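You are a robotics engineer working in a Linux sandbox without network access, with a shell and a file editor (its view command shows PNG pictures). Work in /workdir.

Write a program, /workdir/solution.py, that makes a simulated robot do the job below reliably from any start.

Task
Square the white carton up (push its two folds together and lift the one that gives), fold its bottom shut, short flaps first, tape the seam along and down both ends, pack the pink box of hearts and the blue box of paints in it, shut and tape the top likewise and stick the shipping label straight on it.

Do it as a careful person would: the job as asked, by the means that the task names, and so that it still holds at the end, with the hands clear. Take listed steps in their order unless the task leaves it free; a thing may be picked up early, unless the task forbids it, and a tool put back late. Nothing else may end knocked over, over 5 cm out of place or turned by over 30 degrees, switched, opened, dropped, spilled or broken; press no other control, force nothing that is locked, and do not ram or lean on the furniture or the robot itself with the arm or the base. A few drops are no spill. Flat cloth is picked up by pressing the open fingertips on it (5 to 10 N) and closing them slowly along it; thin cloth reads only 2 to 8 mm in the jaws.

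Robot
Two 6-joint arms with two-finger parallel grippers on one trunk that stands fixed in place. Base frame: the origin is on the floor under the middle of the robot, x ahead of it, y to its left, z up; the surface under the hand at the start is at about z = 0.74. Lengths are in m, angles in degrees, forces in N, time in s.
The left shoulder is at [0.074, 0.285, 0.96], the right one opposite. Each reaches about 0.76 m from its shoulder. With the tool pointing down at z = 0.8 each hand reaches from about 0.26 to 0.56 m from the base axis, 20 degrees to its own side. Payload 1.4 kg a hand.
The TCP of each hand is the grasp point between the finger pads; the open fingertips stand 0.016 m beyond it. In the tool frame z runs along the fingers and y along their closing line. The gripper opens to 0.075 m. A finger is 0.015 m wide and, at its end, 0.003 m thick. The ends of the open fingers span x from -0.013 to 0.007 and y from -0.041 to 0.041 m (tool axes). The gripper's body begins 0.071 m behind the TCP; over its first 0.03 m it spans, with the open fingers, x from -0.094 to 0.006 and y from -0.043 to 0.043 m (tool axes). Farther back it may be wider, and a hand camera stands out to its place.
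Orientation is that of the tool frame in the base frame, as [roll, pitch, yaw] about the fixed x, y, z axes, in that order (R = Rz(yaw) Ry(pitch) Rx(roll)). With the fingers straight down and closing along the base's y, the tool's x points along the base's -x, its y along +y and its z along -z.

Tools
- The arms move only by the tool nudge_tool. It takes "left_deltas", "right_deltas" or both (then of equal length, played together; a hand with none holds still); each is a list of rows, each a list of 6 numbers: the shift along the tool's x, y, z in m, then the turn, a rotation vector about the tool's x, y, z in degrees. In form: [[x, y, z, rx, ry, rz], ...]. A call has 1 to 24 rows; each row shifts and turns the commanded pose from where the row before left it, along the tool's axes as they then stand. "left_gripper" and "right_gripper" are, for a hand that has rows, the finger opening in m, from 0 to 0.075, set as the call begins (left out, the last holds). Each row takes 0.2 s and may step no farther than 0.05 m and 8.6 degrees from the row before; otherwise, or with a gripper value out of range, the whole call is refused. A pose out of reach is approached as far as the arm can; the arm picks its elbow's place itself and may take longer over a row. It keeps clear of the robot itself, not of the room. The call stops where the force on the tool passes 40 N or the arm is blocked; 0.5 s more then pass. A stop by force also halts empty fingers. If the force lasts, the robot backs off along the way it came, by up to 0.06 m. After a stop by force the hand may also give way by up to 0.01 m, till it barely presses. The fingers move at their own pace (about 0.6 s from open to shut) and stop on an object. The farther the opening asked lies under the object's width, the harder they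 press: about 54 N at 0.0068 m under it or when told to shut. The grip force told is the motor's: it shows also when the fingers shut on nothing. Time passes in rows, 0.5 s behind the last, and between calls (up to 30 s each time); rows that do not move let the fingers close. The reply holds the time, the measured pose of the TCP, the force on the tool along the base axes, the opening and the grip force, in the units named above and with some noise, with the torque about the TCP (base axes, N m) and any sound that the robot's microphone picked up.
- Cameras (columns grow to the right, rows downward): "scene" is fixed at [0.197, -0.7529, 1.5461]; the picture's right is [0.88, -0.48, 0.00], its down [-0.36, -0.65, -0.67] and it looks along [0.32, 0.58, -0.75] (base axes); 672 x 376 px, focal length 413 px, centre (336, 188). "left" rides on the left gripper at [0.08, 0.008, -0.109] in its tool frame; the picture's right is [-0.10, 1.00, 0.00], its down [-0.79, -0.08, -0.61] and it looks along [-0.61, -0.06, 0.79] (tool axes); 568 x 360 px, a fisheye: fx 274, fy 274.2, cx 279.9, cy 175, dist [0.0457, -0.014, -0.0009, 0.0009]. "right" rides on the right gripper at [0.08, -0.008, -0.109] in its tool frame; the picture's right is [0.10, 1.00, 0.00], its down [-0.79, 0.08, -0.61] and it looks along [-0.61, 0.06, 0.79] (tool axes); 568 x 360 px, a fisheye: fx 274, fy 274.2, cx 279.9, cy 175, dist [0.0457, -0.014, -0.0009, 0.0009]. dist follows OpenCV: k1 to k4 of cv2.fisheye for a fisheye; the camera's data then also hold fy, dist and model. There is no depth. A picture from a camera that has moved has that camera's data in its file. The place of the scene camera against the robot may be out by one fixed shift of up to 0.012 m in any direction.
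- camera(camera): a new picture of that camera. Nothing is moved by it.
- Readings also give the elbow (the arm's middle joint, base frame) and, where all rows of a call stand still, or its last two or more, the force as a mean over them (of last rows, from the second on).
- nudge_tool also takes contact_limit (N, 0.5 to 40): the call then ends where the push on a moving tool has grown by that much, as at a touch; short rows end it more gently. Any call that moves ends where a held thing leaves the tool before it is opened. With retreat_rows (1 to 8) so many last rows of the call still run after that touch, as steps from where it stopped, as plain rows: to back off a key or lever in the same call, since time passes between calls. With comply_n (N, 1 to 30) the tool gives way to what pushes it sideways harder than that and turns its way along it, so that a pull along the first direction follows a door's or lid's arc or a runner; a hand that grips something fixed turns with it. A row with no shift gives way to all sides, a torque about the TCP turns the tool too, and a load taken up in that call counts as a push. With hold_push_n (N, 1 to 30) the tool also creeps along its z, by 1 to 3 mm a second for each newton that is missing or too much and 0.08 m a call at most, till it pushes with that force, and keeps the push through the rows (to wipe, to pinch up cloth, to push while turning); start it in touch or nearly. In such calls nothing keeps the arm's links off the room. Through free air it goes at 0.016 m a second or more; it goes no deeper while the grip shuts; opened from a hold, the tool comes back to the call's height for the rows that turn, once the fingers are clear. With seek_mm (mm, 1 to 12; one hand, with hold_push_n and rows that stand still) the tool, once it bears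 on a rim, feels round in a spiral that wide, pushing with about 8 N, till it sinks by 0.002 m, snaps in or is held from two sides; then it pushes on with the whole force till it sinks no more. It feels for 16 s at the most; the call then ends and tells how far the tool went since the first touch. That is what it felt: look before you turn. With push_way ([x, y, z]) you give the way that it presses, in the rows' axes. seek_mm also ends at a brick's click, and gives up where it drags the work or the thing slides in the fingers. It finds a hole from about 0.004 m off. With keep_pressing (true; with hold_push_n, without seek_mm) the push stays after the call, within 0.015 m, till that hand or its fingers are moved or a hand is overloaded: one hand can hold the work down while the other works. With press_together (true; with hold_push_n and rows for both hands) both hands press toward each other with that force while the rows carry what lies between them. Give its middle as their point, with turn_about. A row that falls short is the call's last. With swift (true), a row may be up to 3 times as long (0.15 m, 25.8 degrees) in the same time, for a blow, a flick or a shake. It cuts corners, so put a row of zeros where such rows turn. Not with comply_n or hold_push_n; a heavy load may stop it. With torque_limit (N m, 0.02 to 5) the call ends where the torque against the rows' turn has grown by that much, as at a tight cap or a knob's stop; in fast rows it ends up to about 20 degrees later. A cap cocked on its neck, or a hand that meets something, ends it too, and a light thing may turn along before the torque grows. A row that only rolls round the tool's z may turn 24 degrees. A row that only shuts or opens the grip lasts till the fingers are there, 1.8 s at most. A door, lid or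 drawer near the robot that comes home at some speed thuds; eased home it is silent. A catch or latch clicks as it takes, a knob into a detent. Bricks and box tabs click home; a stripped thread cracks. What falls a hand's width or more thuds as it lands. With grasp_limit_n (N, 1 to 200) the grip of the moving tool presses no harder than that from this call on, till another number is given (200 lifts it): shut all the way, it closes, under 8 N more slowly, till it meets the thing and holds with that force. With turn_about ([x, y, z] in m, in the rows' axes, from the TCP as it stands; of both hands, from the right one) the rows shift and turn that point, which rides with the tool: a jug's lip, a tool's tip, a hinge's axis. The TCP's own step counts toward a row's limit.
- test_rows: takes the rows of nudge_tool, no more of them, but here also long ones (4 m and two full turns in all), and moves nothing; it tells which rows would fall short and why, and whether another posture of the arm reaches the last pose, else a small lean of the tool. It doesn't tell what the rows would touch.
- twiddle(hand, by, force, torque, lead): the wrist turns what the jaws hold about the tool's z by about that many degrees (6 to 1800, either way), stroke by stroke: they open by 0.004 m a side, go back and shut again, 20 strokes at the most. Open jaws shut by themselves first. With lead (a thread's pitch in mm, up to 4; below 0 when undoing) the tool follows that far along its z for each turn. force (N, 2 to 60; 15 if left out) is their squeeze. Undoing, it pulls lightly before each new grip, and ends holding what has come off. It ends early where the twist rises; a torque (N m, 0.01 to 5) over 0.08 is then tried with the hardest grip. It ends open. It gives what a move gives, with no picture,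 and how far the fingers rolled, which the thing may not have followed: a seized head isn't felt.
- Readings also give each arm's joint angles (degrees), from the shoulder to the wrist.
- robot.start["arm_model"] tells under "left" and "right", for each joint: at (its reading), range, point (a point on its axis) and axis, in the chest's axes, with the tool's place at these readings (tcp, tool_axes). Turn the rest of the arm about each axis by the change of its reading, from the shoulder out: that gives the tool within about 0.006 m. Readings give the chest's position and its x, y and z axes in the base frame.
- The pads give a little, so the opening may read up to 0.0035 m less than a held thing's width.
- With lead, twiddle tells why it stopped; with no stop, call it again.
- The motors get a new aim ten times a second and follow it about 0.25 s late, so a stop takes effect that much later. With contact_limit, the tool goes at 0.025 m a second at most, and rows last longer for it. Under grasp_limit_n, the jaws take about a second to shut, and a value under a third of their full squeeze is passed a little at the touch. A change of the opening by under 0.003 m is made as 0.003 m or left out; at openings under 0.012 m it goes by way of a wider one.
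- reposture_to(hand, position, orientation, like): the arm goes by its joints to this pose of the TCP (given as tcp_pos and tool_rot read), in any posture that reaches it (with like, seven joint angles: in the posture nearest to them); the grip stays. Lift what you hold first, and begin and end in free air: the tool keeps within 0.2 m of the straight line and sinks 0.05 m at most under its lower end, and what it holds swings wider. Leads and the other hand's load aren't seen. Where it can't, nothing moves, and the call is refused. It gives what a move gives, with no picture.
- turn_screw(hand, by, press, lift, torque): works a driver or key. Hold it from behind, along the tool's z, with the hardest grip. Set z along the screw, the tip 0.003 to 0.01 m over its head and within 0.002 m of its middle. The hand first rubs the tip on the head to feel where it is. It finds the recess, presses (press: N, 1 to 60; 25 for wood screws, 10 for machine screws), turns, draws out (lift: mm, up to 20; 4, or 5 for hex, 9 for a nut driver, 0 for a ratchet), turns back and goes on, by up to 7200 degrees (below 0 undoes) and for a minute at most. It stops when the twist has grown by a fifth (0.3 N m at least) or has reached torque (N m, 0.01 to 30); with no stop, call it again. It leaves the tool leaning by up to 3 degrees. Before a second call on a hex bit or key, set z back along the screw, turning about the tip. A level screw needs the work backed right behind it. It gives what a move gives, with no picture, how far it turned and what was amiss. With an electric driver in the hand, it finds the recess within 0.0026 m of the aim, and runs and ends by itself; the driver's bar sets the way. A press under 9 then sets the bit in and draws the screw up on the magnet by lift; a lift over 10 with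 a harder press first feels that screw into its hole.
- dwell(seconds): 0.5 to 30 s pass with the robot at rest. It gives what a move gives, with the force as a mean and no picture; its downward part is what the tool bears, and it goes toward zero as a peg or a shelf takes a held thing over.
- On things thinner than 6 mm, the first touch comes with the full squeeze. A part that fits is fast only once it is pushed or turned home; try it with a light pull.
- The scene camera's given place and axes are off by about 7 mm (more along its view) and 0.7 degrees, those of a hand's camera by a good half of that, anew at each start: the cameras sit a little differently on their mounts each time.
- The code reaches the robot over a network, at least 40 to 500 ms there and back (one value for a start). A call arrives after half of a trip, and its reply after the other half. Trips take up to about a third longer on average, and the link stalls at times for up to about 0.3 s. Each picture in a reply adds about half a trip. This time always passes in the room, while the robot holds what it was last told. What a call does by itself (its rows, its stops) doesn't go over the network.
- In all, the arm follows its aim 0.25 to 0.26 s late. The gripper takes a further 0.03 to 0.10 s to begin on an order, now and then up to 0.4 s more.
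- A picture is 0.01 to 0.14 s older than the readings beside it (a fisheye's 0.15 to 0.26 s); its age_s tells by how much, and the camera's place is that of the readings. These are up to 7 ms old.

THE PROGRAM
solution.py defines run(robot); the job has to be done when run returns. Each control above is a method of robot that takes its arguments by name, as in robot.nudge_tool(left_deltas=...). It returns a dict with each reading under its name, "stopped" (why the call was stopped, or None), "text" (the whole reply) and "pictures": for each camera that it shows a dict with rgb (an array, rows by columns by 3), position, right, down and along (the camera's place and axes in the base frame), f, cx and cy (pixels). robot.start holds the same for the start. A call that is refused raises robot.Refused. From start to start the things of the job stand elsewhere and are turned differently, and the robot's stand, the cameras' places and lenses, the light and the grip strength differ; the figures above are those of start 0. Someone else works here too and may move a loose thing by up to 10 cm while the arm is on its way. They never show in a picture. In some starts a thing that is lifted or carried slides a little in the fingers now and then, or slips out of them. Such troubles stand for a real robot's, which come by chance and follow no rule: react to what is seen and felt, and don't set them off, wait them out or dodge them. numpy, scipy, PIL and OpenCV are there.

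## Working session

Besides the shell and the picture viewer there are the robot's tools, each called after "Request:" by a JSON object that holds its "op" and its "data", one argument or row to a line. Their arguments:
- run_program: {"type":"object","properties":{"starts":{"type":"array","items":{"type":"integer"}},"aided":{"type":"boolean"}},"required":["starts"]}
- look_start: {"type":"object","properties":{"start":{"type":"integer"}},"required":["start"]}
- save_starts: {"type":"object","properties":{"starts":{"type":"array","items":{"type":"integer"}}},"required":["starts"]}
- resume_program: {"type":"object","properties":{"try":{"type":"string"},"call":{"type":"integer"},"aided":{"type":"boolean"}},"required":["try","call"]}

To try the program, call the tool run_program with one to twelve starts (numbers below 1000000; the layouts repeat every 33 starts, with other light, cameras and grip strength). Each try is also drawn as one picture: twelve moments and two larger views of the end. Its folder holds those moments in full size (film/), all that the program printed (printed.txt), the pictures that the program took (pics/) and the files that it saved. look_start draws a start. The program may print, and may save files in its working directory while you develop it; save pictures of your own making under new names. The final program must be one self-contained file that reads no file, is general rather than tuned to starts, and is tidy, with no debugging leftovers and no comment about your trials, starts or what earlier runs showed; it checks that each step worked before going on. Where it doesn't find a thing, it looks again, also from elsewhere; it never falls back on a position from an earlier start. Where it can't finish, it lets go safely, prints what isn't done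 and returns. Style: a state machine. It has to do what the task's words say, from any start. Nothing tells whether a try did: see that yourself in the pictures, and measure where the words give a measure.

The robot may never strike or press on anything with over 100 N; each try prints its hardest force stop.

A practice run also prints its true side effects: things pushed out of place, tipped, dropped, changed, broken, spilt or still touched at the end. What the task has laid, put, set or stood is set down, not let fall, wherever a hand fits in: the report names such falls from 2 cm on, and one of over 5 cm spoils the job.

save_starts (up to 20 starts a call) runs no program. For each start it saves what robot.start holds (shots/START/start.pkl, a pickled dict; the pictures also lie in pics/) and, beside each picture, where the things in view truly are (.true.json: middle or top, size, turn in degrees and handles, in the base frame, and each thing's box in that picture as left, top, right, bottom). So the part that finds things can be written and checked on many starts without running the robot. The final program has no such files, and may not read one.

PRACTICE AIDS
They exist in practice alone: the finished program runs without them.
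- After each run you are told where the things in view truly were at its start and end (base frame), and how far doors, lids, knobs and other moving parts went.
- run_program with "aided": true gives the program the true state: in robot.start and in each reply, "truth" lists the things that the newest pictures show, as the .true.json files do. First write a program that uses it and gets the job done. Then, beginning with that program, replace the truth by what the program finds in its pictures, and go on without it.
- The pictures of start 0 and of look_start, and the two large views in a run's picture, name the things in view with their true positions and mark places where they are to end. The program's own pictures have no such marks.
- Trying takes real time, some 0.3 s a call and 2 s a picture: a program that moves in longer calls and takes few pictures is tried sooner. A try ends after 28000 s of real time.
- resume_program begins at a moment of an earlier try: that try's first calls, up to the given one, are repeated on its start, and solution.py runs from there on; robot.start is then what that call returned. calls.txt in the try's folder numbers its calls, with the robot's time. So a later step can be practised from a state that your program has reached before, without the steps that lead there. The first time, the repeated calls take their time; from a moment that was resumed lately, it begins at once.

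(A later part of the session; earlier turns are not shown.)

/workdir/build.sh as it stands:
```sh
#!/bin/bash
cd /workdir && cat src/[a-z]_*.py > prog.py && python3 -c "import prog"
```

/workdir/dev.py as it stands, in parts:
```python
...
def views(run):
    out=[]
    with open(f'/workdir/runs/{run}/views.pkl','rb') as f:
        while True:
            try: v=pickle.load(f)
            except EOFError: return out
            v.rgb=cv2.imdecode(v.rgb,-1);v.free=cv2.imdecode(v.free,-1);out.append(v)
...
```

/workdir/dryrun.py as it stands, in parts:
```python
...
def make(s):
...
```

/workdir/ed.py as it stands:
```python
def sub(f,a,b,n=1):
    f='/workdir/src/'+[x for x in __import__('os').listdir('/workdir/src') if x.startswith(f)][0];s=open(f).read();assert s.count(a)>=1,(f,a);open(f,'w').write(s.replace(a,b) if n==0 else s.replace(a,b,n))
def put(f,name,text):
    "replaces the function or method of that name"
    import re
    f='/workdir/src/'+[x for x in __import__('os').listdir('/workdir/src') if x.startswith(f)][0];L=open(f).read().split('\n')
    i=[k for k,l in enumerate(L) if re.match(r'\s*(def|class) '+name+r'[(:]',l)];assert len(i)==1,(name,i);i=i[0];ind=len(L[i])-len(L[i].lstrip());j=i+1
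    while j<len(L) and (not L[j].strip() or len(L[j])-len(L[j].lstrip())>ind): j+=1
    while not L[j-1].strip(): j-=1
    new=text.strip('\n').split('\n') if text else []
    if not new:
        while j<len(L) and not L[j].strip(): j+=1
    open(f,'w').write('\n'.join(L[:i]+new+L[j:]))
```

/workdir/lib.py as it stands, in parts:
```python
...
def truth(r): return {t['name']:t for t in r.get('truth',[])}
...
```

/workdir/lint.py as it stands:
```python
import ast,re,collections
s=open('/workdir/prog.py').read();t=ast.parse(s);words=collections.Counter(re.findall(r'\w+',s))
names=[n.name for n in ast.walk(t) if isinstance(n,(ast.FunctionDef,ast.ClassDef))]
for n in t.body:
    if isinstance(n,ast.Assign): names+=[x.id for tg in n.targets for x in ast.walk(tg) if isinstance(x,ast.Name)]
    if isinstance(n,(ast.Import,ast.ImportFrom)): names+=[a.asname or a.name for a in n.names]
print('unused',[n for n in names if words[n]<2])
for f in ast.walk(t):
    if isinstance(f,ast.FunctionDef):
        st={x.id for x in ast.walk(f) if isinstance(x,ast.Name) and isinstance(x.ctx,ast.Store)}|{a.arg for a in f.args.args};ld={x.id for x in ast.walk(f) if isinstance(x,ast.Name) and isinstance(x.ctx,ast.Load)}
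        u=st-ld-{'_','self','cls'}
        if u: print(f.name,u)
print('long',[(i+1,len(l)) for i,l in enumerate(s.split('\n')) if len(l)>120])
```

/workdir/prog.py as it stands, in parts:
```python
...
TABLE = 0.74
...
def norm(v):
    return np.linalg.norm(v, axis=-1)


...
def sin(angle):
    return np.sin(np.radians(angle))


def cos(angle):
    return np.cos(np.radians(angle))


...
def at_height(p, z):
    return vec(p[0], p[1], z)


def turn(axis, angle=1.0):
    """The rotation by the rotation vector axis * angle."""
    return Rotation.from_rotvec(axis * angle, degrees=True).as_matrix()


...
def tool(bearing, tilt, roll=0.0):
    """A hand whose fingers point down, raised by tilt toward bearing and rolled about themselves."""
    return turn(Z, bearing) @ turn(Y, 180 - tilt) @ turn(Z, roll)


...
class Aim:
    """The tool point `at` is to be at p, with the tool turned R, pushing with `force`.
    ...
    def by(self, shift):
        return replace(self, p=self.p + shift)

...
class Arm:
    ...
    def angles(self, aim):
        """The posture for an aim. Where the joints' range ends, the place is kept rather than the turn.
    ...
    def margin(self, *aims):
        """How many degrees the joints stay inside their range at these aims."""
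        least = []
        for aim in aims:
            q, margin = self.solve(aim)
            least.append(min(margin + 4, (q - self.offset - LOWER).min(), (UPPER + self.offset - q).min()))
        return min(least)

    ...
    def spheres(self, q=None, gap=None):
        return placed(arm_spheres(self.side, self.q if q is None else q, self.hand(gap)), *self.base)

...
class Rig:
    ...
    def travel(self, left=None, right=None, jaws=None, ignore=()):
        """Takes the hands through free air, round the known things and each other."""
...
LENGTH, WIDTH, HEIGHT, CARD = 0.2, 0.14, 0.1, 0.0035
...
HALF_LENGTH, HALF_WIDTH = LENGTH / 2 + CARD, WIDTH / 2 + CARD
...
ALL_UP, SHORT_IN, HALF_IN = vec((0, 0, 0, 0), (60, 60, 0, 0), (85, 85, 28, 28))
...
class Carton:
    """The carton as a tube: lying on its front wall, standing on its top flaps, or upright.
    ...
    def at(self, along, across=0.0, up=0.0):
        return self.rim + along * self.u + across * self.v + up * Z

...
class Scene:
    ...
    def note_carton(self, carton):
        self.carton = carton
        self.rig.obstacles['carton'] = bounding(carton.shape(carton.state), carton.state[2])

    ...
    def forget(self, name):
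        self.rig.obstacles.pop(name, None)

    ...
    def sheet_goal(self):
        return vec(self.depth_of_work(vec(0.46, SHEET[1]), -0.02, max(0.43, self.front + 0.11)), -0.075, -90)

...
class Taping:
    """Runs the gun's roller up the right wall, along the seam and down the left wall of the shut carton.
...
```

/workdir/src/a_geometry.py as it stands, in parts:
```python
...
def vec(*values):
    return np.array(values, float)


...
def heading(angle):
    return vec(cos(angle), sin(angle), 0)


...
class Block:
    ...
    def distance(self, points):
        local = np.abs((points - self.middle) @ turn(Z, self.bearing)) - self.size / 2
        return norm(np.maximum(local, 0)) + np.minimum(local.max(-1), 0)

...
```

View /workdir/v/a.png

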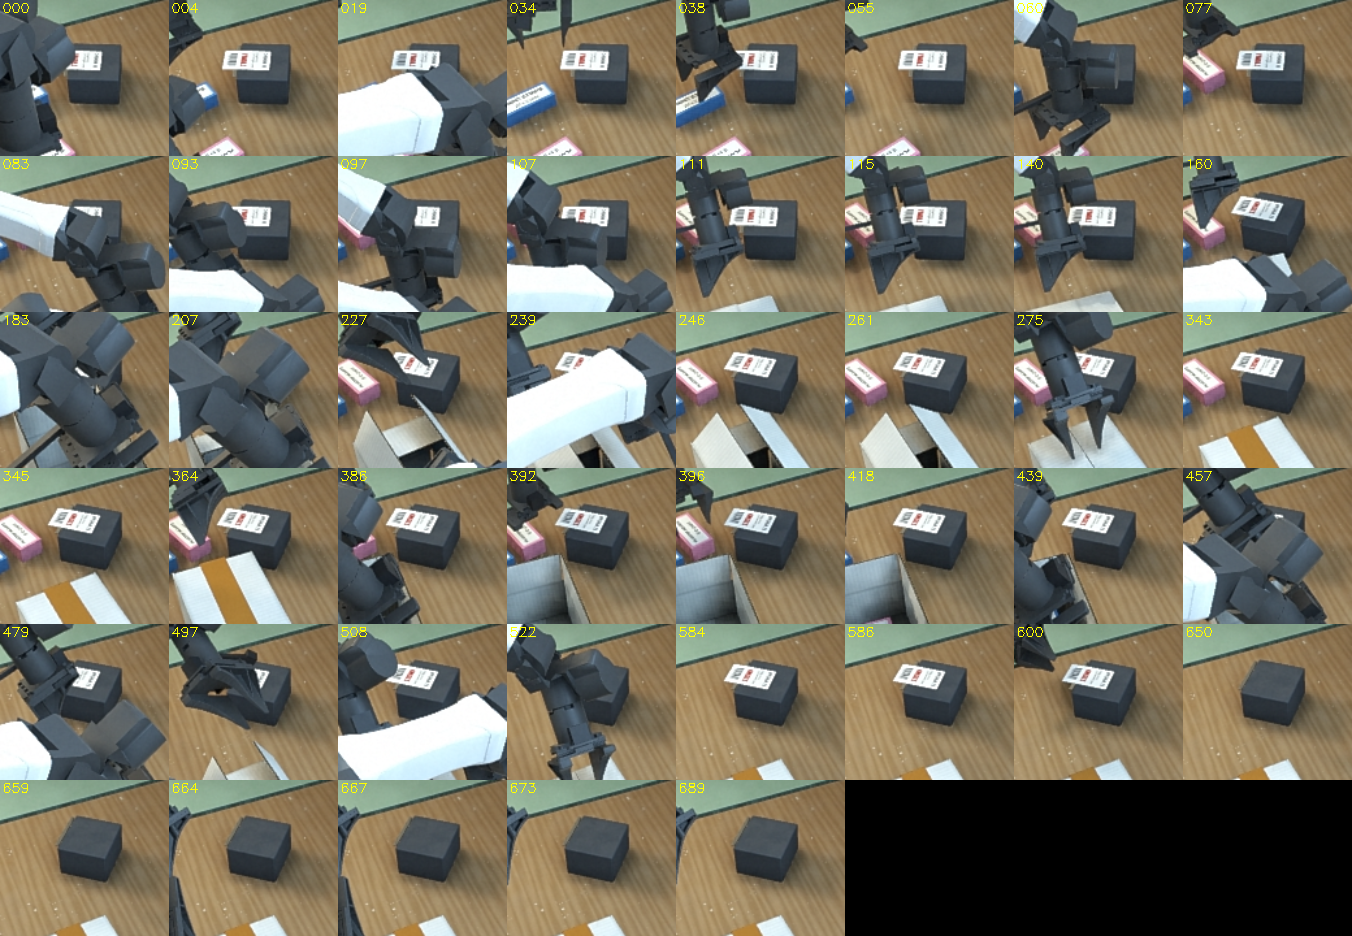

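View /workdir/v/b.png

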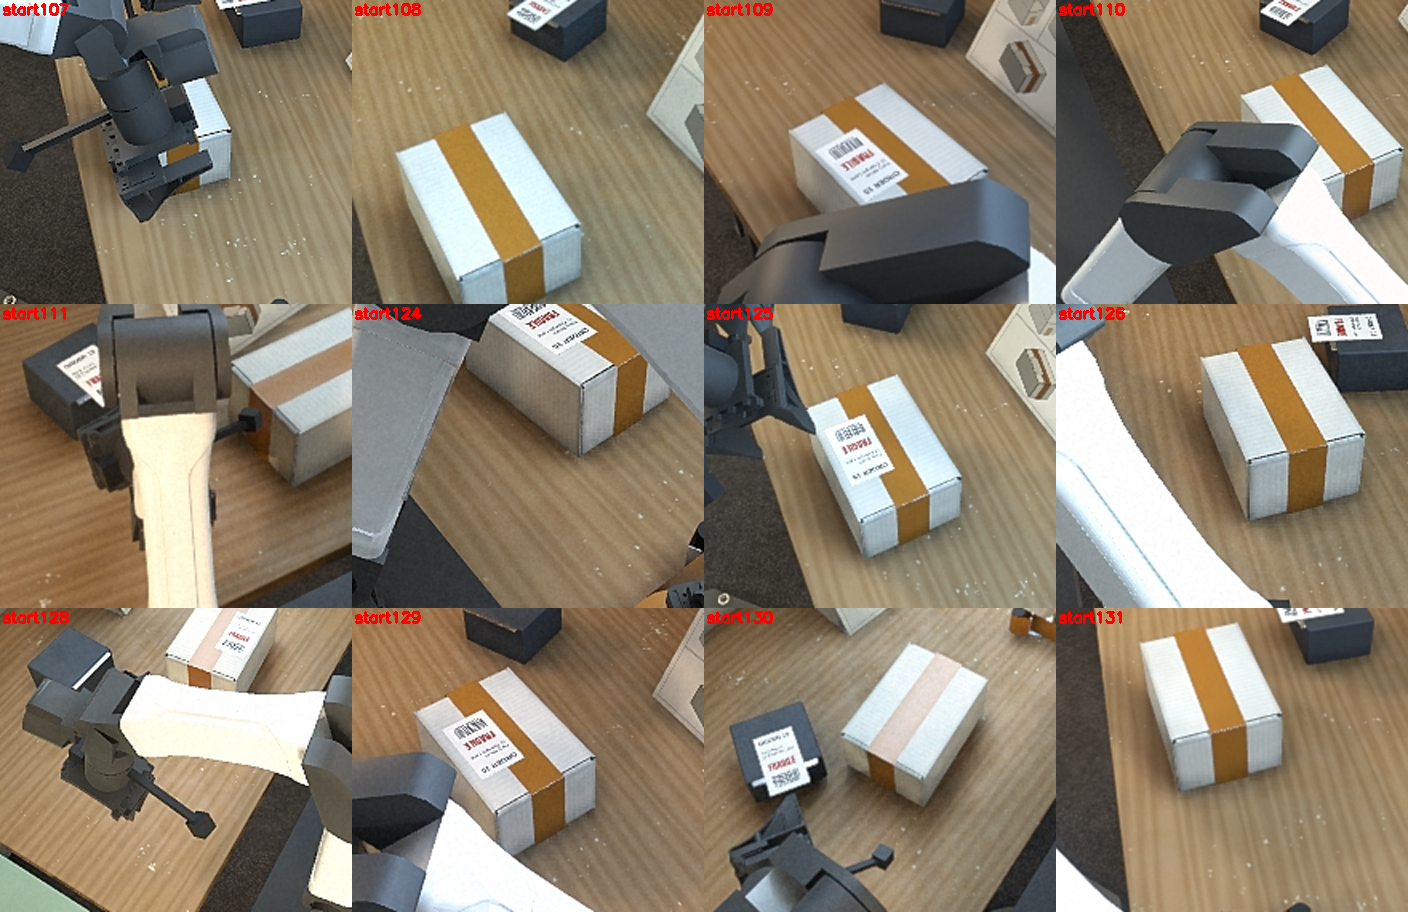

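```bash
cd /workdir; cat src/i_opening.py; grep -n "def sample" -A10 src/c_vision.py
```

```text
# ---------------------------------------------------------------- opening and moving the carton

SHEET_PRESS = 7
FRONT_CORNER = vec(-0.013, 0, 0.016)  # of the fingertips
SPAN = WIDTH + CARD / 2
LYING_CLAMP = (50, 15, -15)


def in_step(*poses):
    """Ways for both hands, from poses of both."""
    return {name: [pose[name] for pose in poses] for name in SIDES}


def clamp(side, middle, u, dip, splay, roll, out=0.0, force=0.0):
    """A shut hand points at its end wall, splayed toward a direction that dips below the horizontal."""
    inward, toward = side * u, cos(dip) * np.cross(Z, u) - sin(dip) * Z
    R = frame(cos(splay) * inward + sin(splay) * toward, toward) @ turn(Z, -side * roll)
    return Aim(middle - (HALF_LENGTH + out) * inward, R, force=force * (inward + 0.05 * Z))


class Handling:
    """Slides, opens, stands up and turns over the carton."""

    def __init__(self, scene):
        self.scene, self.rig = scene, scene.rig
        self.left, self.right = self.rig.left, self.rig.right

    def sheet_lies_well(self, slack=0.0):
        off = self.scene.places['sheet'] - self.scene.sheet_goal()
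        return (np.abs(off + 0.01 * X) < vec(0.02, 0.025, 6) + slack * vec(1, 1, 200)).all()

    def closing_place(self, stance):
        """Where both arms can fold and tape; nearer the robot, that is farther to the right."""
        x = self.scene.depth_of_work(vec(0.22, 0.16), -0.08, max(0.445, self.scene.front + 0.085))
        return vec(x, 0.35 * (x - 0.45) - (0.078 if stance == 'upright' else 0.06), 90 * (x - 0.45) - 86.5)

    def turning_place(self):
        return vec(self.scene.depth_of_work(vec(0.22, 0.26), 0, max(0.43, self.scene.front + 0.11)), 0, -90)

    def packing_place(self):
        return vec(max(0.38, self.scene.front + 0.065), 0.02, -90)

    def presses(self, arm, points):
        """Fingertips on the sheet at these points, as upright as the arm's reach allows, or None."""
        for lean in (5, 11, 17, 22):
            aims = [Aim(point, arm.leaning(point, lean)) for point in points]
            postures = np.array([arm.solve(aim)[0] for aim in aims])
            room = self.rig.room(arm.spheres(postures, 0), self.rig.obstacles).min()
            if arm.margin(*aims, aims[0].by(0.03 * Z)) > 8 and room > 0.027 and \
                    min(point[0] for point in points) > self.scene.front + 0.02:
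                return aims
        return None

    def stroke(self, start, end):
        """Ways for the hands that take the sheet from one place to another; one hand cannot turn it."""
        places = np.linspace(start, end, 4)

        def way(arm, offset):
            return self.presses(arm, [at_height(place, TABLE + 0.009) + turn(Z, place[2] - start[2]) @ offset
                                      for place in places])

        across = 0.09 * heading(90 - (end[2] - start[2]) / 2)
        ways = {name: way(arm, arm.side * across) for name, arm in self.rig.arms.items()}
        if all(ways.values()):
            return ways
        for lead, (name, arm) in product((0, 0.04, 0.08), self.rig.arms.items()) if end[2] == start[2] else ():
            aims = way(arm, lead * unit((end - start) * LEVEL))
            if aims:
                return {name: aims}
        return None

    def next_stroke(self, goal):
        start = self.scene.places['sheet']
        points = outline(SHEET)

        def cost(end):
            way = np.array([posed(points, place) for place in np.linspace(start, end, 7)])
            room = self.scene.room(way, ['sheet']).min(1)
            return (abs(wrap(end[2] - goal[2])) / 100 + norm((end - goal)[:2])
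                    + 30 * np.maximum(min(0.012, room[0]) - room, 0).max())

        turning = np.clip(wrap(goal[2] - start[2]), -45, 45)
        ends = [vec(goal[0] + dx, goal[1] + dy, start[2] + share * turning) for dx, dy, share in
                product(np.arange(-0.06, 0.07, 0.03), np.arange(-0.12, 0.07, 0.03), (1, 0.5, 0))]
        for end in sorted(ends, key=cost):
            ways = self.stroke(start, end)
            if ways:
                return ways, end
        raise Setback('the flat carton is out of reach')

    def slide_sheet(self, goal):
        rig = self.rig

        def hover():
            ways, end = self.next_stroke(goal)
            rig.travel(**{name: ways[name][0].by(0.03 * Z) if name in ways else rest(name) for name in SIDES},
                       jaws=dict.fromkeys(SIDES, 0))
            return ways, end

        (ways, end), _ = self.scene.approach('sheet', hover, 0.015, rig.arms.values())
        rig.move(**{name: way[0].by(0.01 * Z) for name, way in ways.items()})
        rig.move(**{name: way[0].pushing(-SHEET_PRESS * Z) for name, way in ways.items()}, gain=0)
        rig.move(**{name: [aim.pushing(2 * unit(aim.p - way[0].p) - SHEET_PRESS * Z, Z) for aim in way[1:]]
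                    for name, way in ways.items()}, times=3, step=0.015)
        rig.move(**{name: rig.arms[name].here().by(0.06 * Z) for name in ways}, free=True)
        self.scene.note('sheet', end)
        self.scene.find('sheet', rig.arms.values())

    def stop(self, carton, tilt, out):
        """The left fingertips on the table beside the left fold."""
        return Aim(at_height(carton.at(-HALF_LENGTH - out), TABLE + 0.002), tool(carton.state[2], tilt, -90))

    def set_down(self, **aims):
        """Sets fingertips straight down on the table; gives where they stand."""
        self.rig.move(**{name: aim.by(0.007 * Z) for name, aim in aims.items()}, times=2)
        self.rig.move(**aims, gain=0)
        self.rig.move(**{name: aim.pushing(-3 * Z) for name, aim in aims.items()}, gain=0)
        return [self.rig.arms[name].here(aim.at) for name, aim in aims.items()]

    def hover_over_folds(self):
        if not self.sheet_lies_well(0.01):
            raise Setback('the flat carton has moved')
        place, tilt = self.scene.places['sheet'], 22
        tube = Carton('lying', np.r_[place - (WIDTH / 2) * heading(place[2]), 25, ALL_UP])
        stop = self.stop(tube, 38, 0.007)
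        poke = Aim(at_height(tube.at(HALF_LENGTH + WIDTH + 0.012), TABLE + 0.02 * sin(tilt)),
                   tool(place[2] + 180, tilt), FRONT_CORNER)
        self.rig.travel(stop.by(0.04 * Z), poke.by(0.04 * Z), jaws={'left': 0, 'right': 0.06})
        return tube, stop, poke

    def lift_fold(self):
        """Pushes the two folds together and lifts the right one. Gives the tube as it is to be expected."""
        rig = self.rig
        (tube, stop, poke), _ = self.scene.approach('sheet', self.hover_over_folds, 0.004, rig.arms.values())
        u, (stop, poke) = tube.u, self.set_down(left=stop, right=poke)
        rig.move(right=poke.by(0.001 * Z), gain=0)
        rig.move(stop.pushing(-3 * Z), poke.by(0.001 * Z - 0.02 * u).pushing(-2 * u), gain=0.3, step=0.01)
        rig.move(stop.pushing(5 * u - 3 * Z), self.right.aim.pushing(-8 * u, u), gain=0.3, times=2)
        hinge = self.right.point(FRONT_CORNER) - SPAN * u
        self.scene.forget('sheet')
        self.scene.note_carton(tube)
        for angle, push in ((3, 10), (5, 14), (7, 18), (11, 19), (18, 17), (28, 12), (42, 7), (58, 4), (76, 2.5)):
            outward, onward = cos(angle) * u + sin(angle) * Z, cos(angle) * Z - sin(angle) * u
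            rig.move(stop.pushing(max(push * cos(angle) - 2, 0) * u - 3 * Z),
                     Aim(hinge + SPAN * outward, poke.R, poke.at, 0.7 * onward - push * outward, outward),
                     gain=0.4, step=0.012, angle=3)
        rig.move(stop, [replace(poke, p=hinge + radius * (cos(angle) * u + sin(angle) * Z))
                        for angle, radius in ((58, SPAN), (40, SPAN + 0.01), (32, SPAN + 0.05))], free=True)
        rig.move(left=stop.by(0.03 * Z - 0.02 * u), free=True)
        return tube

    def over_bend(self, tube):
        """Leans the tube over so far that it springs back square. The right jaws straddle its upper corner."""
        rig, u, start = self.rig, tube.u, tube.state[3]
        hinge, gap, tilt = at_height(tube.at(HALF_LENGTH - CARD / 2), TABLE + CARD / 2), 0.05, 30

        def corner(angle, out=0.0, press=0.0):
            behind = gap * (cos(tilt) + sin(tilt) * cos(max(angle, 60)) / sin(max(angle, 60)))
            p = hinge + SPAN * (cos(angle) * u + sin(angle) * Z) + (CARD / 2 + out - behind) * u
            return Aim(p + (0.006 * (press == 0) + out) * Z, tool(tube.state[2] + 180, tilt, 90), TIP + gap / 2 * Y,
                       -press * Z)

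        stop = self.stop(tube, 50, 0.006)
        rig.travel(stop.by(0.04 * Z - 0.02 * u), corner(start, 0.035), jaws={'left': 0, 'right': gap})
        stop = self.set_down(left=stop)[0].pushing(-3 * Z)
        rig.move(right=corner(start, 0.008))
        for angles in np.array_split(np.linspace(start, 108, 12), 3):
            rig.move(right=[corner(angle) for angle in angles], gain=0.5, step=0.015)
        rig.move(right=corner(110, press=3), gain=0.3)
        rig.move(left=[stop.pushing(ZERO).by(up * Z - out * u) for up, out in ((0.006, 0.012), (0.09, 0.125))],
                 free=True)
        for angle in (120, 130, 137):
            rig.move(right=corner(angle, press=3), gain=0.4, step=0.012)
        rig.move(right=[corner(angle) for angle in (125, 110, 95, 80)] + [corner(76, 0.04)], free=True, step=0.02)
        return replace(tube, state=np.r_[tube.state[:3], 84, ALL_UP])

    def suited(self, arm, middles, axes, poses):
        """Poses of the clamp, changed as little as an arm needs on a way; they turn the carton just as far."""
        def changed(first_dip, last_dip, splay, roll):
            dips = np.linspace(first_dip, last_dip, len(poses))
            return poses + np.c_[dips, np.full(len(poses), splay), roll - dips]

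        def cost(change):
            aims = [clamp(arm.side, middles[k], axes[k], *pose) for k, pose in enumerate(changed(*change))
                    if k in (0, 1, len(poses) // 2, len(poses) - 2, len(poses) - 1)]
            room = self.rig.room(arm.spheres(np.array([arm.solve(aim)[0] for aim in aims]), 0), ['carton']).min()
            return max(11 - arm.margin(*aims), 0) / 4 + 100 * max(0.008 - room, 0) + norm(change / reach) / 2

        reach = vec(35, 35, 4, 50)
        poses = changed(*refine(cost, np.zeros(4), -reach, reach, self.rig.random)[0])
        if arm.margin(*(clamp(arm.side, *place, *pose) for *place, pose in zip(middles, axes, poses))) < -5:
            raise OutOfReach('the carton is out of reach')
        return poses

    def tumble(self, carton, grasp, poses, goal, height, lift):
        """Lifts the carton by its end walls, turns it through poses of the clamp, and sets it down as the goal."""
        rig, landing, last = self.rig, at_height(goal.state, height), len(poses) + 1
        shares = np.r_[0, np.linspace(0, 1, len(poses)), 1][:, None]
        middles, axes = grasp + shares * (landing - grasp), unit(carton.u + shares * (goal.u - carton.u))
        middles[1:last, 2] = height + lift
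        poses = {name: self.suited(arm, middles, axes, np.vstack([poses[0], poses, poses[-1]]))
                 for name, arm in rig.arms.items()}

        def both(k, out, force=0.0, up=0.0, splay=0.0):
            return {name: clamp(side, middles[k] + up * Z, axes[k], *poses[name][k] + splay * Y, out, force)
                    for name, side in SIDES.items()}

        rig.travel(**both(0, 0.025, up=0.01, splay=10), jaws=dict.fromkeys(SIDES, 0))
        rig.move(**both(0, 0.01), times=2)
        for force in (3, 7):
            rig.move(**both(0, 0, force), gain=0)
        out = norm(self.left.point() - self.right.point()) / 2 - HALF_LENGTH
        if abs(out) > 0.012:
            raise Setback('the carton is not between the hands')
        self.scene.carton_to_be = goal
        rig.move(**both(1, out, 7), gain=0, step=0.015)
        for first in range(2, last, 5):
            rig.move(**in_step(*(both(k, out, 7) for k in range(first, min(first + 5, last)))), gain=0, step=0.015)
        for up in (0.012, -0.008):
            rig.move(**both(last, out, 7, up), gain=0, step=0.015)
        rig.move(**both(last, 0.01), free=True)
        rig.move(**in_step(both(last, 0.03), both(last, 0.05, up=0.03, splay=12)), free=True)
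        self.scene.carton_to_be = carton
        self.scene.note_carton(goal)
        return goal

    def stand_up(self, tube):
        """Stands the lying tube on its top flaps, which point away from the robot."""
        place = self.closing_place('bottom up')
        if place[0] > self.turning_place()[0] + 0.02:
            place = self.turning_place() - 0.04 * Y
        return self.tumble(tube, at_height(tube.at(HALF_WIDTH * cos(tube.state[3])), TABLE + HALF_WIDTH),
                           np.linspace(LYING_CLAMP, (65, 15, 61), 11),
                           Carton('bottom up', np.r_[place, tube.state[3:]]), TABLE + SHEET[1] / 2 + 0.002, 0.042)

    def turn_over(self, carton):
        return self.tumble(carton, carton.at(0, 0, -0.07), np.linspace((37, 15, 10), (70, 15, 153), 21),
                           Carton('upright', np.r_[self.packing_place(), 90, ALL_UP]), TABLE + 0.073, 0.082)

    def shift(self, carton, place):
        lying = carton.stance == 'lying'
        grasp = carton.at(0, 0, -HALF_WIDTH if lying else -0.03)
        try:
            return self.tumble(carton, grasp, np.full((2, 3), LYING_CLAMP if lying else (65, 15, 95)),
                               replace(carton, state=np.r_[place, carton.state[3:]]), grasp[2], 0.014)
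        except OutOfReach:
            if not lying:
                self.push(carton, place)
            raise

    def pushes(self, carton, place):
        """Costs of pushes, each with its point on a wall, its way, and the carton as it is to be expected after it."""
        halves = HALF_LENGTH * carton.u, HALF_WIDTH * carton.v
        for (out, along), side, share, length in product((halves, halves[::-1]), (1, -1), np.linspace(-0.8, 0.8, 7),
                                                         (0.02, 0.04, 0.06, 0.09)):
            contact, way = at_height(carton.rim + side * out + share * along, TABLE + 0.06), -side * length * unit(out)
            after = carton.pushed(contact, way)
            off, points = after.state[:3] - place, posed(outline(2 * vec(HALF_LENGTH, HALF_WIDTH)), after.state)
            cramped = max(0.015 - self.scene.room(points, ['carton']).min(), self.scene.front - points[:, 0].min(), 0)
            yield 60 * norm(off[:2]) + abs(off[2]) / 4 + 200 * (cramped + max(off[0] - 0.04, 0)), contact, way, after

    def plan_push(self, carton, place):
        plans = [(np.inf,)]
        for least, contact, way, after in sorted(self.pushes(carton, place), key=lambda each: each[0])[:90]:
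            if least > plans[-1][0]:
                break
            for arm, swing, tilt, roll in product(self.rig.arms.values(), range(-70, 71, 35), (35, 50, 65), (90, -90)):
                aim = Aim(contact, tool(azimuth(way) + swing, tilt, roll))
                cost = (least + abs(swing) / 90 + self.scene.aim_cost(arm, [aim.by(-0.022 * unit(way))], 0, ())
                        + self.scene.aim_cost(arm, [aim.by(way)], 0, ['carton']))
                if cost < plans[-1][0]:
                    plans.append((cost, arm, aim, way, after))
        return cheapest(plans, 'the carton cannot be pushed')

    def push(self, carton, place):
        """Pushes a carton that the hands cannot clamp nearer to a place, with shut fingertips low on a wall."""
        rig, (arm, aim, way, after) = self.rig, self.plan_push(carton, place)
        rig.travel(**{rig.other(arm).name: aside(rig.other(arm).name)})
        rig.travel(**{arm.name: aim.by(-0.035 * unit(way))}, jaws={arm.name: 0})
        rig.move(**{arm.name: aim.by(-0.012 * unit(way))})
        self.scene.carton_to_be = after
        rig.move(**{arm.name: aim.by(way)}, step=0.01)
        rig.move(**{arm.name: aim.by(way - 0.04 * unit(way))}, free=True)
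        self.scene.note_carton(after)
74:    def sample(self, image, pixels):
75-        """Values of an image of this view at pixels of any shape; 0 outside of it."""
76-        flat = pixels.reshape(-1, 2).astype(np.float32)
77-        padded = np.pad(flat, ((0, -len(flat) % 256), (0, 0))).reshape(-1, 256, 2)
78-        values = cv2.remap(image, padded, None, cv2.INTER_LINEAR).reshape(-1, *image.shape[2:])
79-        return values[:len(flat)].reshape(*pixels.shape[:-1], *image.shape[2:])
80-
81-    def shows(self, points):
82-        return self.sample(self.free, self.project(points)) > 0
83-
84-
```

```bash
cd /workdir; ls -d runs/*_start26 runs/*_start59 runs/*_start92 runs/*_start125 2>/dev/null; cat lay.py | head -20; cat dryrun.py
```

```text
runs/059_start26
runs/101_start59
runs/103_start59
runs/111_start92
runs/122_start125
import json,glob,numpy as np
def load(s):
    T={}
    for f in sorted(glob.glob(f'/workdir/shots/{s}/pics/*.true.json')):
        d=json.load(open(f))
        for t in (d if isinstance(d,list) else d.get('things',d)): T[t['name']]=t
    return T
if __name__=='__main__':
  for s in range(33):
    T=load(s);o=f'{s:2d}'
    for n in ('white carton','pink box of hearts','blue box of paints','shipping label','red tape gun','carton leaflet'):
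        t=T.get(n);o+=f" {n.split()[0][0]}({t['centre'][0]:.2f},{t['centre'][1]:5.2f},{t.get('yaw',0):4.0f})" if t else ' '*19
    print(o)
"kinematic dry run over true layouts"
from prog import *
import prog,pickle,lay,sys,time
np.set_printoptions(precision=3,suppress=True,linewidth=200)
F=pickle.load(open('found.pkl','rb'))
def layout(s):
    k=[r for r in F if r.endswith(f'start{s}')]
    if k: return F[k[0]]
    T=lay.load(s);c=T.get('white carton') or dict(centre=[0.47,-0.12,0],yaw=-100);tp={'sheet':vec(*(c['centre']+0.07*heading(c['yaw']))[:2],c['yaw'])}
    for n,k in(('pink box','pink box of hearts'),('blue box','blue box of paints'),('label','shipping label')): tp[n]=vec(*T[k]['centre'][:2],T[k]['yaw']+90)
    g=T.get('red tape gun') or dict(centre=[c['centre'][0]+0.05,c['centre'][1]-0.35,0],yaw=10)
    tp['gun']=vec(*(g['centre']+turn(Z,g['yaw'])@vec(-0.057,-0.016,0))[:2],g['yaw'])
    fr=min(0.35,tp['label'][0]-0.36)
    return tp,(fr,min(0.54,tp['label'][1]+0.35)),Block(vec(fr+0.5,-0.2,TABLE),vec(0.14,0.44,0.54))
class Dry(Rig):
    worst=[]
    def send(s,poses,jaws,**k):
        rows={n:np.array([inverse(SIDES[n],*P)[0] for P in poses[n][::2]]) for n in poses}
        for n in poses:
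            a=s.arms[n];a.q=a.angles(a.aim);a.p,a.R=a.pose(a.q);a.command=a.reading=(a.p,a.R)
        for n,g in jaws.items(): s.arms[n].gap=max(g,0.05 if k.get('grasp_limit_n')==15 else 0.021*('grasp_limit_n' in k))
        import traceback
        fr=[f for f in traceback.extract_stack() if f.filename.endswith('prog.py') and f.name not in('send','move','travel','grip','go','roll','<genexpr>')][-1]
        for n in poses:
            a=s.arms[n];sp=(a.spheres()[None] if a.aim.force.any() else a.spheres(np.vstack([rows[n][1:],a.q])))[:,6:];o={k:(b.distance(sp[...,:3])-sp[...,3]).min() for k,b in s.obstacles.items() if k not in('carton','sheet')}
            o['table']+=0.012;o['arm']=sphere_gap(a.spheres(),s.other(a).spheres())-0.02
            s.log.append((f'{fr.name}:{fr.lineno}',n[0],a.margin(a.aim),o,min(rows[n][:,2].min(),a.q[2]),a.q[2]))
def make(s):
    class R: start=pickle.load(open(f'shots/{s}/start.pkl','rb'))
    job=Job(R);job.rig.__class__=Dry;job.rig.log=[];tp,tb,lf=layout(s);sc=job.scene;sc.front,sc.left_end=tb
    for n,p in tp.items(): sc.note(n,p)
    job.rig.obstacles['leaflet']=lf
    prog.Taping.cut=lambda s,a:s.rig.move(right=s.roller(a-0.05,0.11,26),free=True)
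    sc.find=lambda n,*a,**k: sc.places[n]
    def measure(e,*a,**k): sc.note_carton(e[0]);return e[0]
    sc.surveyed=True;sc.in_carton=lambda n,a:sc.packed.append(n) or True;sc.views_of_ends=lambda v:[];sc.look_again=lambda *a:[];prog.shades=lambda *a:0;job.labelling.on_feeder=lambda:False;job.labelling.on_carton=lambda:(0,0);prog.tape_lengths=lambda c,v:vec(.05,.2,.05)
    sc.measure=measure
    return job
def report(job,skip=()):
    L=job.rig.log;m=min(L,key=lambda l:l[2]);o=f'margin {m[2]:.0f} {m[1]} {m[0]}'
    for k in sorted({k for l in L for k in l[3]}):
        c=[l for l in L if k in l[3] and not any(l[0].startswith(a) and k.startswith(b) for a,b in skip)]
        if not c: continue
        m=min(c,key=lambda l:l[3][k])
        if m[3][k]<0.010: o+=f' | {k} {m[3][k]*1e3:.0f} {m[1]} {m[0]}'
    st={}
    for l in L:
        if l[4]<42: k=l[0].split(':')[0]+' '+l[1];st[k]=min(st.get(k,(99,99)),(round(l[4]),round(l[5])))
    return o+f' J3 {st}'
if __name__=='__main__':
  for s in map(int,sys.argv[2:]) if sys.argv[2:] else range(33):
    job=make(s);st='clear_work_place';seq=[];t=time.time()
    try:
        while st and st!=sys.argv[1] and len(seq)<60: seq.append(st);st=job.enter(st)
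    except Setback as e: print('SETBACK',st,e)
    P=job.scene.places
    print(s,'%.0fs'%(time.time()-t),seq.count('clear_work_place')-1,seq.count('place_sheet')-1,np.round([job.scene.front,job.scene.left_end],2),*(P[k].round(2) for k in('sheet','pink box','blue box')),report(job,[('seize','pink'),('seize','blue'),('seize','gun'),('','table'),('peel','label')]))
```

```bash
cd /workdir; cat > t72.py <<'E'
"room to the feeder in over_bend, per layout"
from dryrun import *
for s in map(int,sys.argv[1:]) if sys.argv[1:] else range(33):
    job=make(s);sc=job.scene;g=sc.sheet_goal();sc.forget('sheet');sc.forget('pink box');sc.forget('blue box')
    tube=Carton('lying',np.r_[g-(WIDTH/2)*heading(g[2]),25,ALL_UP]);sc.note_carton(tube)
    h=job.handling;L=job.left;out=[]
    stop=h.stop(tube,50,0.006);u=tube.u
    for a in (h.stop(tube,38,0.007),stop.by(0.04*Z-0.02*u),stop,stop.by(0.006*Z-0.012*u),stop.by(0.034*Z-0.05*u),stop.by(0.062*Z-0.087*u),stop.by(0.09*Z-0.125*u)):
        sp=L.spheres(L.angles(a),0)[6:];out.append((job.rig.obstacles['label'].distance(sp[:,:3])-sp[:,3]).min())
    print(s,g.round(2),sc.places['label'].round(2),(vec(*out)*1e3).round().astype(int),'<<<' if min(out)<0.008 else '')
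E
python3 t72.py; grep -n "ROOM" src/*.py | head; grep -n "def hand_spheres" -A22 src/a_geometry.py; grep -n "over_bend" runs/111_start92/log.txt | cut -c1-150; grep -o "label feeder middle[^;]*" runs/111_start92/*.txt | head
```

```text
0 [  0.36  -0.08 -90.  ] [  0.55   0.03 -20.88] [ 95 124 102 110 142 179 213] 
1 [  0.43  -0.08 -90.  ] [ 0.62  0.12 -5.45] [ 55  65  52  57  75 107 141] 
2 [  0.43  -0.08 -90.  ] [ 0.61 -0.   30.  ] [106 143 120 131 166 196 230] 
3 [  0.41  -0.08 -90.  ] [0.59 0.17 0.  ] [ 41  42  26  32  45  70 105] 
4 [  0.43  -0.08 -90.  ] [ 0.62  0.24 15.  ] [54 50 28 29 41 43 69] 
5 [  0.34  -0.08 -90.  ] [0.51 0.17 5.  ] [31 30 23 29 33 64 97] 
6 [  0.36  -0.08 -90.  ] [  0.55   0.02 -16.  ] [ 92 125 102 111 145 183 215] 
7 [  0.41  -0.08 -90.  ] [  0.61   0.07 -24.  ] [ 80 104  85  91 116 150 186] 
8 [  0.43  -0.08 -90.  ] [0.64 0.17 0.  ] [ 61  67  41  46  69  89 122] 
9 [  0.43  -0.08 -90.  ] [ 0.67  0.24 23.96] [ 83  76  56  54  68  84 107] 
10 [  0.43  -0.08 -90.  ] [ 0.7   0.2  33.16] [ 85  94  68  72 100 119 148] 
11 [  0.37  -0.08 -90.  ] [ 0.55  0.22 27.33] [42 30 21 23 17 39 76] 
12 [  0.39  -0.08 -90.  ] [ 0.58  0.17 14.  ] [ 45  41  28  36  48  77 110] 
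13 [  0.43  -0.08 -90.  ] [ 0.63  0.05 15.  ] [ 66 103  77  87 125 159 190] 
14 [  0.44  -0.08 -90.  ] [ 0.68  0.17 23.  ] [ 75  90  63  70  98 120 152] 
15 [  0.46  -0.08 -90.  ] [ 0.7   0.05 24.28] [ 99 129 107 115 148 186 219] 
16 [  0.43  -0.08 -90.  ] [0.64 0.07 0.  ] [ 71  95  74  81 110 148 181] 
17 [  0.45  -0.08 -90.  ] [ 0.64  0.21 22.82] [47 36 21 23 28 50 87] 
18 [  0.43  -0.08 -90.  ] [ 0.63  0.12 10.54] [ 56  70  55  56  79 114 146] 
19 [  0.36  -0.08 -90.  ] [0.54 0.12 0.  ] [ 42  54  42  44  65  99 131] 
20 [  0.46  -0.08 -90.  ] [ 0.71  0.04 -7.  ] [128 150 133 139 164 196 233] 
21 [  0.44  -0.08 -90.  ] [  0.68   0.16 -14.  ] [ 95 111  87  91 116 140 165] 
22 [  0.42  -0.08 -90.  ] [ 0.6   0.08 12.  ] [ 43  74  47  55  91 126 158] 
23 [  0.43  -0.08 -90.  ] [ 0.68 -0.02 28.64] [157 193 170 180 217 251 283] 
24 [  0.43  -0.08 -90.  ] [0.66 0.06 8.  ] [ 93 117  98 104 132 168 203] 
25 [  0.38  -0.08 -90.  ] [0.56 0.12 0.  ] [ 44  58  43  45  68 103 135] 
26 [  0.4   -0.08 -90.  ] [  0.55   0.27 -25.76] [31  7 18 11 -4 26 58] <<<
27 [  0.4   -0.08 -90.  ] [  0.58   0.05 -13.16] [ 68  96  73  81 114 152 184] 
28 [  0.43  -0.08 -90.  ] [ 0.67  0.07 -9.  ] [111 131 116 120 142 172 209] 
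29 [  0.43  -0.08 -90.  ] [ 0.65  0.1  -4.  ] [ 80  98  79  87 105 135 171] 
30 [  0.39  -0.08 -90.  ] [ 0.58  0.17 24.  ] [ 40  40  31  37  52  82 114] 
31 [  0.38  -0.08 -90.  ] [  0.56   0.11 -31.  ] [ 54  84  61  68  95 125 160] 
32 [  0.43  -0.08 -90.  ] [0.64 0.07 0.  ] [ 71  95  74  81 110 148 181] 
src/b_arms.py:15:ELBOW_ROOM = 0.035
src/b_arms.py:374:            if self.clearance(arm, arm.q) < ELBOW_ROOM:
src/b_arms.py:413:            wanted = np.minimum(ELBOW_ROOM, (at_ends + 0.25 * norm(tcp[:, :, None] - end_points)).min(-1) - 0.004)
src/b_arms.py:445:            if gaps.min() >= min(ELBOW_ROOM, gaps[0], gaps[-1]) - 0.002:
src/b_arms.py:455:            if lack > ELBOW_ROOM:
src/e_things.py:219:ROOM = {'sheet': (SHEET, ZERO), 'gun': (vec(0.31, 0.125, 0.058), vec(0.055, 0.016, 0)),
src/g_scene.py:44:        self.rig.obstacles[name] = block_at(place, *ROOM[name])
213:def hand_spheres(gap):
214-    parts = [beads((-0.044, 0, -0.11), (-0.044, 0, -0.17), 0.036, 3),
215-             beads((-0.004, -0.036, -0.074), (-0.004, 0.036, -0.074), 0.015, 4),
216-             beads((0.01, 0, -0.125), (0.07, 0, -0.12), 0.008, 4), [(0.087, 0, -0.118, 0.024)]]
217-    for sign in (1, -1):
218-        y = sign * gap / 2
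219-        parts += [beads((0, y + sign * 0.002, 0.010), (0, y + sign * 0.005, -0.026), 0.008, 5),
220-                  beads((-0.001, y + sign * 0.008, -0.041), (-0.001, y + sign * 0.012, -0.057), 0.013, 2),
221-                  beads((-0.012, y + sign * 0.003, -0.002), (-0.065, y + sign * 0.008, -0.06), 0.008, 7),
222-                  beads((-0.016, y + sign * 0.007, -0.03), (-0.03, y + sign * 0.01, -0.056), 0.013, 3),
223-                  beads((-0.016, sign * 0.026, -0.09), (-0.076, sign * 0.026, -0.086), 0.021, 3)]
224-    return np.vstack(parts)
225-
226-
227-def arm_spheres(side, q, hand):
228-    """Spheres that cover an arm, with those of the hand given in the tool frame."""
229-    points, axes, p, R = linkage(side, q)
230-    _, base, elbow, knuckle, wrist, _ = np.moveaxis(points, -2, 0)
231-    back, fore = side * axes[..., 4, :], unit(knuckle - elbow)
232-    up = np.cross(fore, axes[..., 2, :])
233-    housing, sideways = elbow + 0.03 * fore + 0.052 * up, 0.022 * axes[..., 2, :]
234-    links = [(base, elbow, 0.04, 6), (elbow - sideways, housing - sideways, 0.043, 2),
235-             (elbow + sideways, housing + sideways, 0.043, 2),
173:#130 238s square_up/over_bend:2239 l e[-1 0 0] 0d F[0 0 1] R4 g0 r e[-2 1 -2] 1d F[0 -1 1] R3 g50 BW=154 |403 15 742 y-94 t0
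174:#131 240s over_bend/set_down:2190 l e[-3 3 -5] 1d F[0 -1 0] R2 g0 BW=154 |403 15 742 y-94 t0
175:#132 241s over_bend/set_down:2190 l e[-2 2 -1] 0d F[0 -2 -1] R2 g0 BW=154 |403 15 742 y-94 t0
176:#133 243s over_bend/set_down:2191 l e[3 0 2] 1d F[-1 -1 -1] R4 g0 BW=154 |403 15 742 y-94 t0
177:#134 244s over_bend/set_down:2192 l e[1 1 -1] 1d F[0 -1 -3] R4 g0 BW=154 |403 15 742 y-94 t0
178:#135 246s square_up/over_bend:2241 r e[-2 0 -2] 0d F[0 0 0] R2 g50 BW=157 |405 26 742 y-95 t0
179:#136 248s square_up/over_bend:2243 r e[-1 -16 -3] 3d F[0 5 -2] R5 g50 BW=140 |405 30 742 y-95 t0
180:#137 251s square_up/over_bend:2243 r e[0 -6 13] 1d F[1 7 -4] R9 g50 BW=107 |405 31 742 y-95 t0
181:#138 253s square_up/over_bend:2243 r e[3 13 -1] 2d F[0 0 0] R2 g50 BW=70 |406 31 744 y-94 t1
182:#139 255s square_up/over_bend:2244 r e[3 10 4] 2d F[0 0 -3] R7 g50 BW=69 |406 31 744 y-94 t1
183:#140 257s square_up/over_bend:2245 l e[-3 0 -8] 1d F[0 0 1] R3 g0 BW=70 |406 31 742 y-94 t0
184:#141 259s square_up/over_bend:2247 r e[2 8 6] 2d F[0 0 -4] R5 g50 BW=62 |406 31 742 y-94 t0
185:#142 261s square_up/over_bend:2247 r e[-1 5 0] 1d F[-1 -1 -3] R4 g50 BW=48 |404 22 742 y-94 t0
186:#143 262s square_up/over_bend:2247 r e[-1 0 7] 1d F[0 1 -5] R9 g50 BW=45 |403 21 742 y-94 t0
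187:#144 266s square_up/over_bend:2248 r e[-2 -2 -6] 1d F[0 0 0] R2 g50 BW=95 |404 21 742 y-94 t0
```

```bash
cd /workdir; cat > t73.py <<'E'
from dev import *
last=None
for v in views('111_start92'):
    t=v.truth.get('label feeder')
    if t and (t['centre'],t['yaw'])!=last: last=(t['centre'],t['yaw']);print(v.n,last)
E
python3 t73.py; cat > t72.py <<'E'
"room to the feeder in over_bend, per layout"
from dryrun import *
for s in map(int,sys.argv[1:]) if sys.argv[1:] else range(33):
  job=make(s);sc=job.scene;g=sc.sheet_goal();sc.forget('sheet');sc.forget('pink box');sc.forget('blue box')
  for swing in (0,10,20,-10,-20):
    tube=Carton('lying',np.r_[g-(WIDTH/2)*heading(g[2])+vec(0.005,0.015,0),25,ALL_UP]);sc.note_carton(tube)
    h=job.handling;L=job.left;out=[];mg=[];wall=[]
    stop=h.stop(tube,50,0.006);u=turn(Z,swing)@tube.u;stop=replace(stop,R=turn(Z,swing)@stop.R)
    for a in (stop.by(0.04*Z-0.02*u),stop,stop.by(0.006*Z-0.012*u),stop.by(0.034*Z-0.05*u),stop.by(0.062*Z-0.087*u),stop.by(0.09*Z-0.125*u)):
        sp=L.spheres(L.angles(a),0)[6:];out.append((job.rig.obstacles['label'].distance(sp[:,:3])-sp[:,3]).min());mg.append(L.margin(a))
        ang=137 if len(out)==6 else 110
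        hinge=at_height(tube.at(-HALF_LENGTH),TABLE);d=cos(ang)*tube.u+sin(ang)*Z
        r=sp[:,:3]-hinge;t=np.clip(r@d,0,0.14);r=r-t[:,None]*d;r=r-np.clip(r@tube.v,-0.12,0.12)[:,None]*tube.v;wall.append((norm(r)-sp[:,3])[sp[:,2]>0.77].min())
    print(s,swing,g.round(2),round(sc.front,2),(vec(*out)*1e3).round().astype(int),round(min(mg)),(vec(*wall)*1e3).round().astype(int))
E
python3 t72.py 26 11 17 5 4
```

```text
2 ([0.589, 0.251, 0.777], -117.0)
145 ([0.589, 0.253, 0.777], -118.0)
26 0 [  0.4   -0.08 -90.  ] 0.3 [-5  6 -5 -2 27 59] 29 [ 3  4 13 34 59 24]
26 10 [  0.4   -0.08 -90.  ] 0.3 [11  9  7 25 55 88] 38 [ 3  3 12 32 57 22]
26 20 [  0.4   -0.08 -90.  ] 0.3 [ 33  24  28  48  80 112] 38 [ 1  2 10 30 53 15]
26 -10 [  0.4   -0.08 -90.  ] 0.3 [ -2  -1  -3 -14  14  42] 13 [ 3  0  9 33 58 23]
26 -20 [  0.4   -0.08 -90.  ] 0.3 [  5  -8  -4 -14  12  30] -6 [-11 -15  -6  18  54  17]
11 0 [  0.37  -0.08 -90.  ] 0.25 [19 16 20 13 46 78] 32 [ 3  4 13 34 59 24]
11 10 [  0.37  -0.08 -90.  ] 0.25 [ 35  33  34  41  72 104] 38 [ 3  3 12 32 57 22]
11 20 [  0.37  -0.08 -90.  ] 0.25 [ 56  51  53  67  98 130] 38 [ 1  2 10 30 53 15]
11 -10 [  0.37  -0.08 -90.  ] 0.25 [10  4  7 -9 24 55] 18 [ 3  0  9 33 58 23]
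11 -20 [  0.37  -0.08 -90.  ] 0.25 [  4  -7  -3 -14  14  38] 3 [-11 -15  -6  18  54  17]
17 0 [  0.45  -0.08 -90.  ] 0.34 [26 16 22 26 56 90] 22 [ 3  4 13 34 59 24]
17 10 [  0.45  -0.08 -90.  ] 0.34 [ 45  38  43  54  84 116] 38 [ 3  3 12 32 57 22]
17 20 [  0.45  -0.08 -90.  ] 0.34 [ 67  61  62  77 108 141] 38 [ 1  2 10 30 53 15]
17 -10 [  0.45  -0.08 -90.  ] 0.34 [15  2  6  0 32 66] 0 [ 3  0  9 33 58 22]
17 -20 [  0.45  -0.08 -90.  ] 0.34 [  8  -9  -5 -13  23  54] -22 [-11 -15  -6  18  54  16]
5 0 [  0.34  -0.08 -90.  ] 0.15 [ 25  23  23  37  69 101] 35 [ 3  4 13 34 59 24]
5 10 [  0.34  -0.08 -90.  ] 0.15 [ 48  39  41  60  93 124] 38 [ 3  3 12 32 57 22]
5 20 [  0.34  -0.08 -90.  ] 0.15 [ 71  51  56  80 116 148] 30 [ 1  2 10 30 53 15]
5 -10 [  0.34  -0.08 -90.  ] 0.15 [ 8  7  7 10 45 76] 22 [ 3  0  9 33 58 23]
5 -20 [  0.34  -0.08 -90.  ] 0.15 [ -4  -6  -6 -13  25  54] 9 [-11 -15  -6  18  54  17]
4 0 [  0.43  -0.08 -90.  ] 0.26 [41 20 22 32 40 73] 26 [ 3  4 13 34 59 24]
4 10 [  0.43  -0.08 -90.  ] 0.26 [ 58  44  46  55  70 102] 38 [ 3  3 12 32 57 22]
4 20 [  0.43  -0.08 -90.  ] 0.26 [ 78  71  74  82 102 134] 38 [ 1  2 10 30 53 15]
4 -10 [  0.43  -0.08 -90.  ] 0.26 [27  3  6 13 18 51] 6 [ 3  0  9 33 58 23]
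4 -20 [  0.43  -0.08 -90.  ] 0.26 [17 -9 -4 -2 16 53] -22 [-11 -15  -6  18  55  17]
```

```bash
cd /workdir; cat > /tmp/e.py <<'E'
import sys; sys.path.insert(0,'/workdir')
from ed import *
sub('c',"((0, -len(flat) % 256), (0, 0))","((0, 256 - len(flat) % 256), (0, 0))")
put('i','stop','''
    def stop(self, carton, tilt, out, swing=0):
        """The left fingertips on the table beside the left fold."""
        return Aim(at_height(carton.at(-HALF_LENGTH - out), TABLE + 0.002), tool(carton.state[2] + swing, tilt, -90))

    def low_stop(self, tube):
        """A stop that leans far back, swung round as far as the things behind it need; and the way that it leans."""
        def room(option):
            stop, back = option
            postures = [self.left.angles(stop.by(up * Z + out * back))
                        for up, out in ((0.04, 0.02), (0.006, 0.012), (0.035, 0.05))]
            return min(self.rig.room(self.left.spheres(np.array(postures), 0), ['carton', 'table']).min(), 0.024)

        return max(((self.stop(tube, 50, 0.006, swing), -heading(tube.state[2] + swing)) for swing in (0, 7, 14, 20)),
                   key=room)
''')
sub('i',"""        stop = self.stop(tube, 50, 0.006)
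        rig.travel(stop.by(0.04 * Z - 0.02 * u), corner""","""        stop, back = self.low_stop(tube)
        rig.travel(stop.by(0.04 * Z + 0.02 * back), corner""")
sub('i',"by(up * Z - out * u) for up, out in ((0.006, 0.012), (0.09, 0.125))]","by(up * Z + out * back) for up, out in ((0.006, 0.012), (0.09, 0.125))]")
E
python3 /tmp/e.py; ./build.sh; python3 lint.py; grep -n "def u(" -A3 src/f_carton.py; grep -n "^==" runs/111_start92/log.txt | head -20; cat > x63.py <<'E'
"forces one break-off"
from dev import *
prog.MOST_SLIDE=-1
_b=Taping.break_off
def b(s,*a): prog.MOST_SLIDE=0.012;_b(s,*a)
Taping.break_off=b
E
M=x63 ./rs 116_start104 248 "most=2,stop='turn_over',snap={'break_off':['scene']}"
```

```text
unused []
long []
25:    def u(self):
26-        return heading(self.state[2])
27-
28-    @property
1:== #0 0s survey
38:== #30 42s clear_work_place
61:== #48 91s clear_work_place
84:== #67 132s clear_work_place
85:== #67 132s place_sheet
106:== #82 160s place_sheet
126:== #95 177s place_sheet
127:== #95 177s open_sheet
172:== #129 232s square_up
192:== #147 266s square_up
193:== #147 266s stand_up
213:== #166 319s close_carton
214:== #166 319s fold_short_flaps
238:== #188 358s close_carton
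239:== #188 358s fold_long_flaps
260:== #207 399s close_carton
261:== #207 399s press_long_flaps
274:== #218 423s close_carton
276:== #218 423s take_gun
299:== #238 472s take_gun
```

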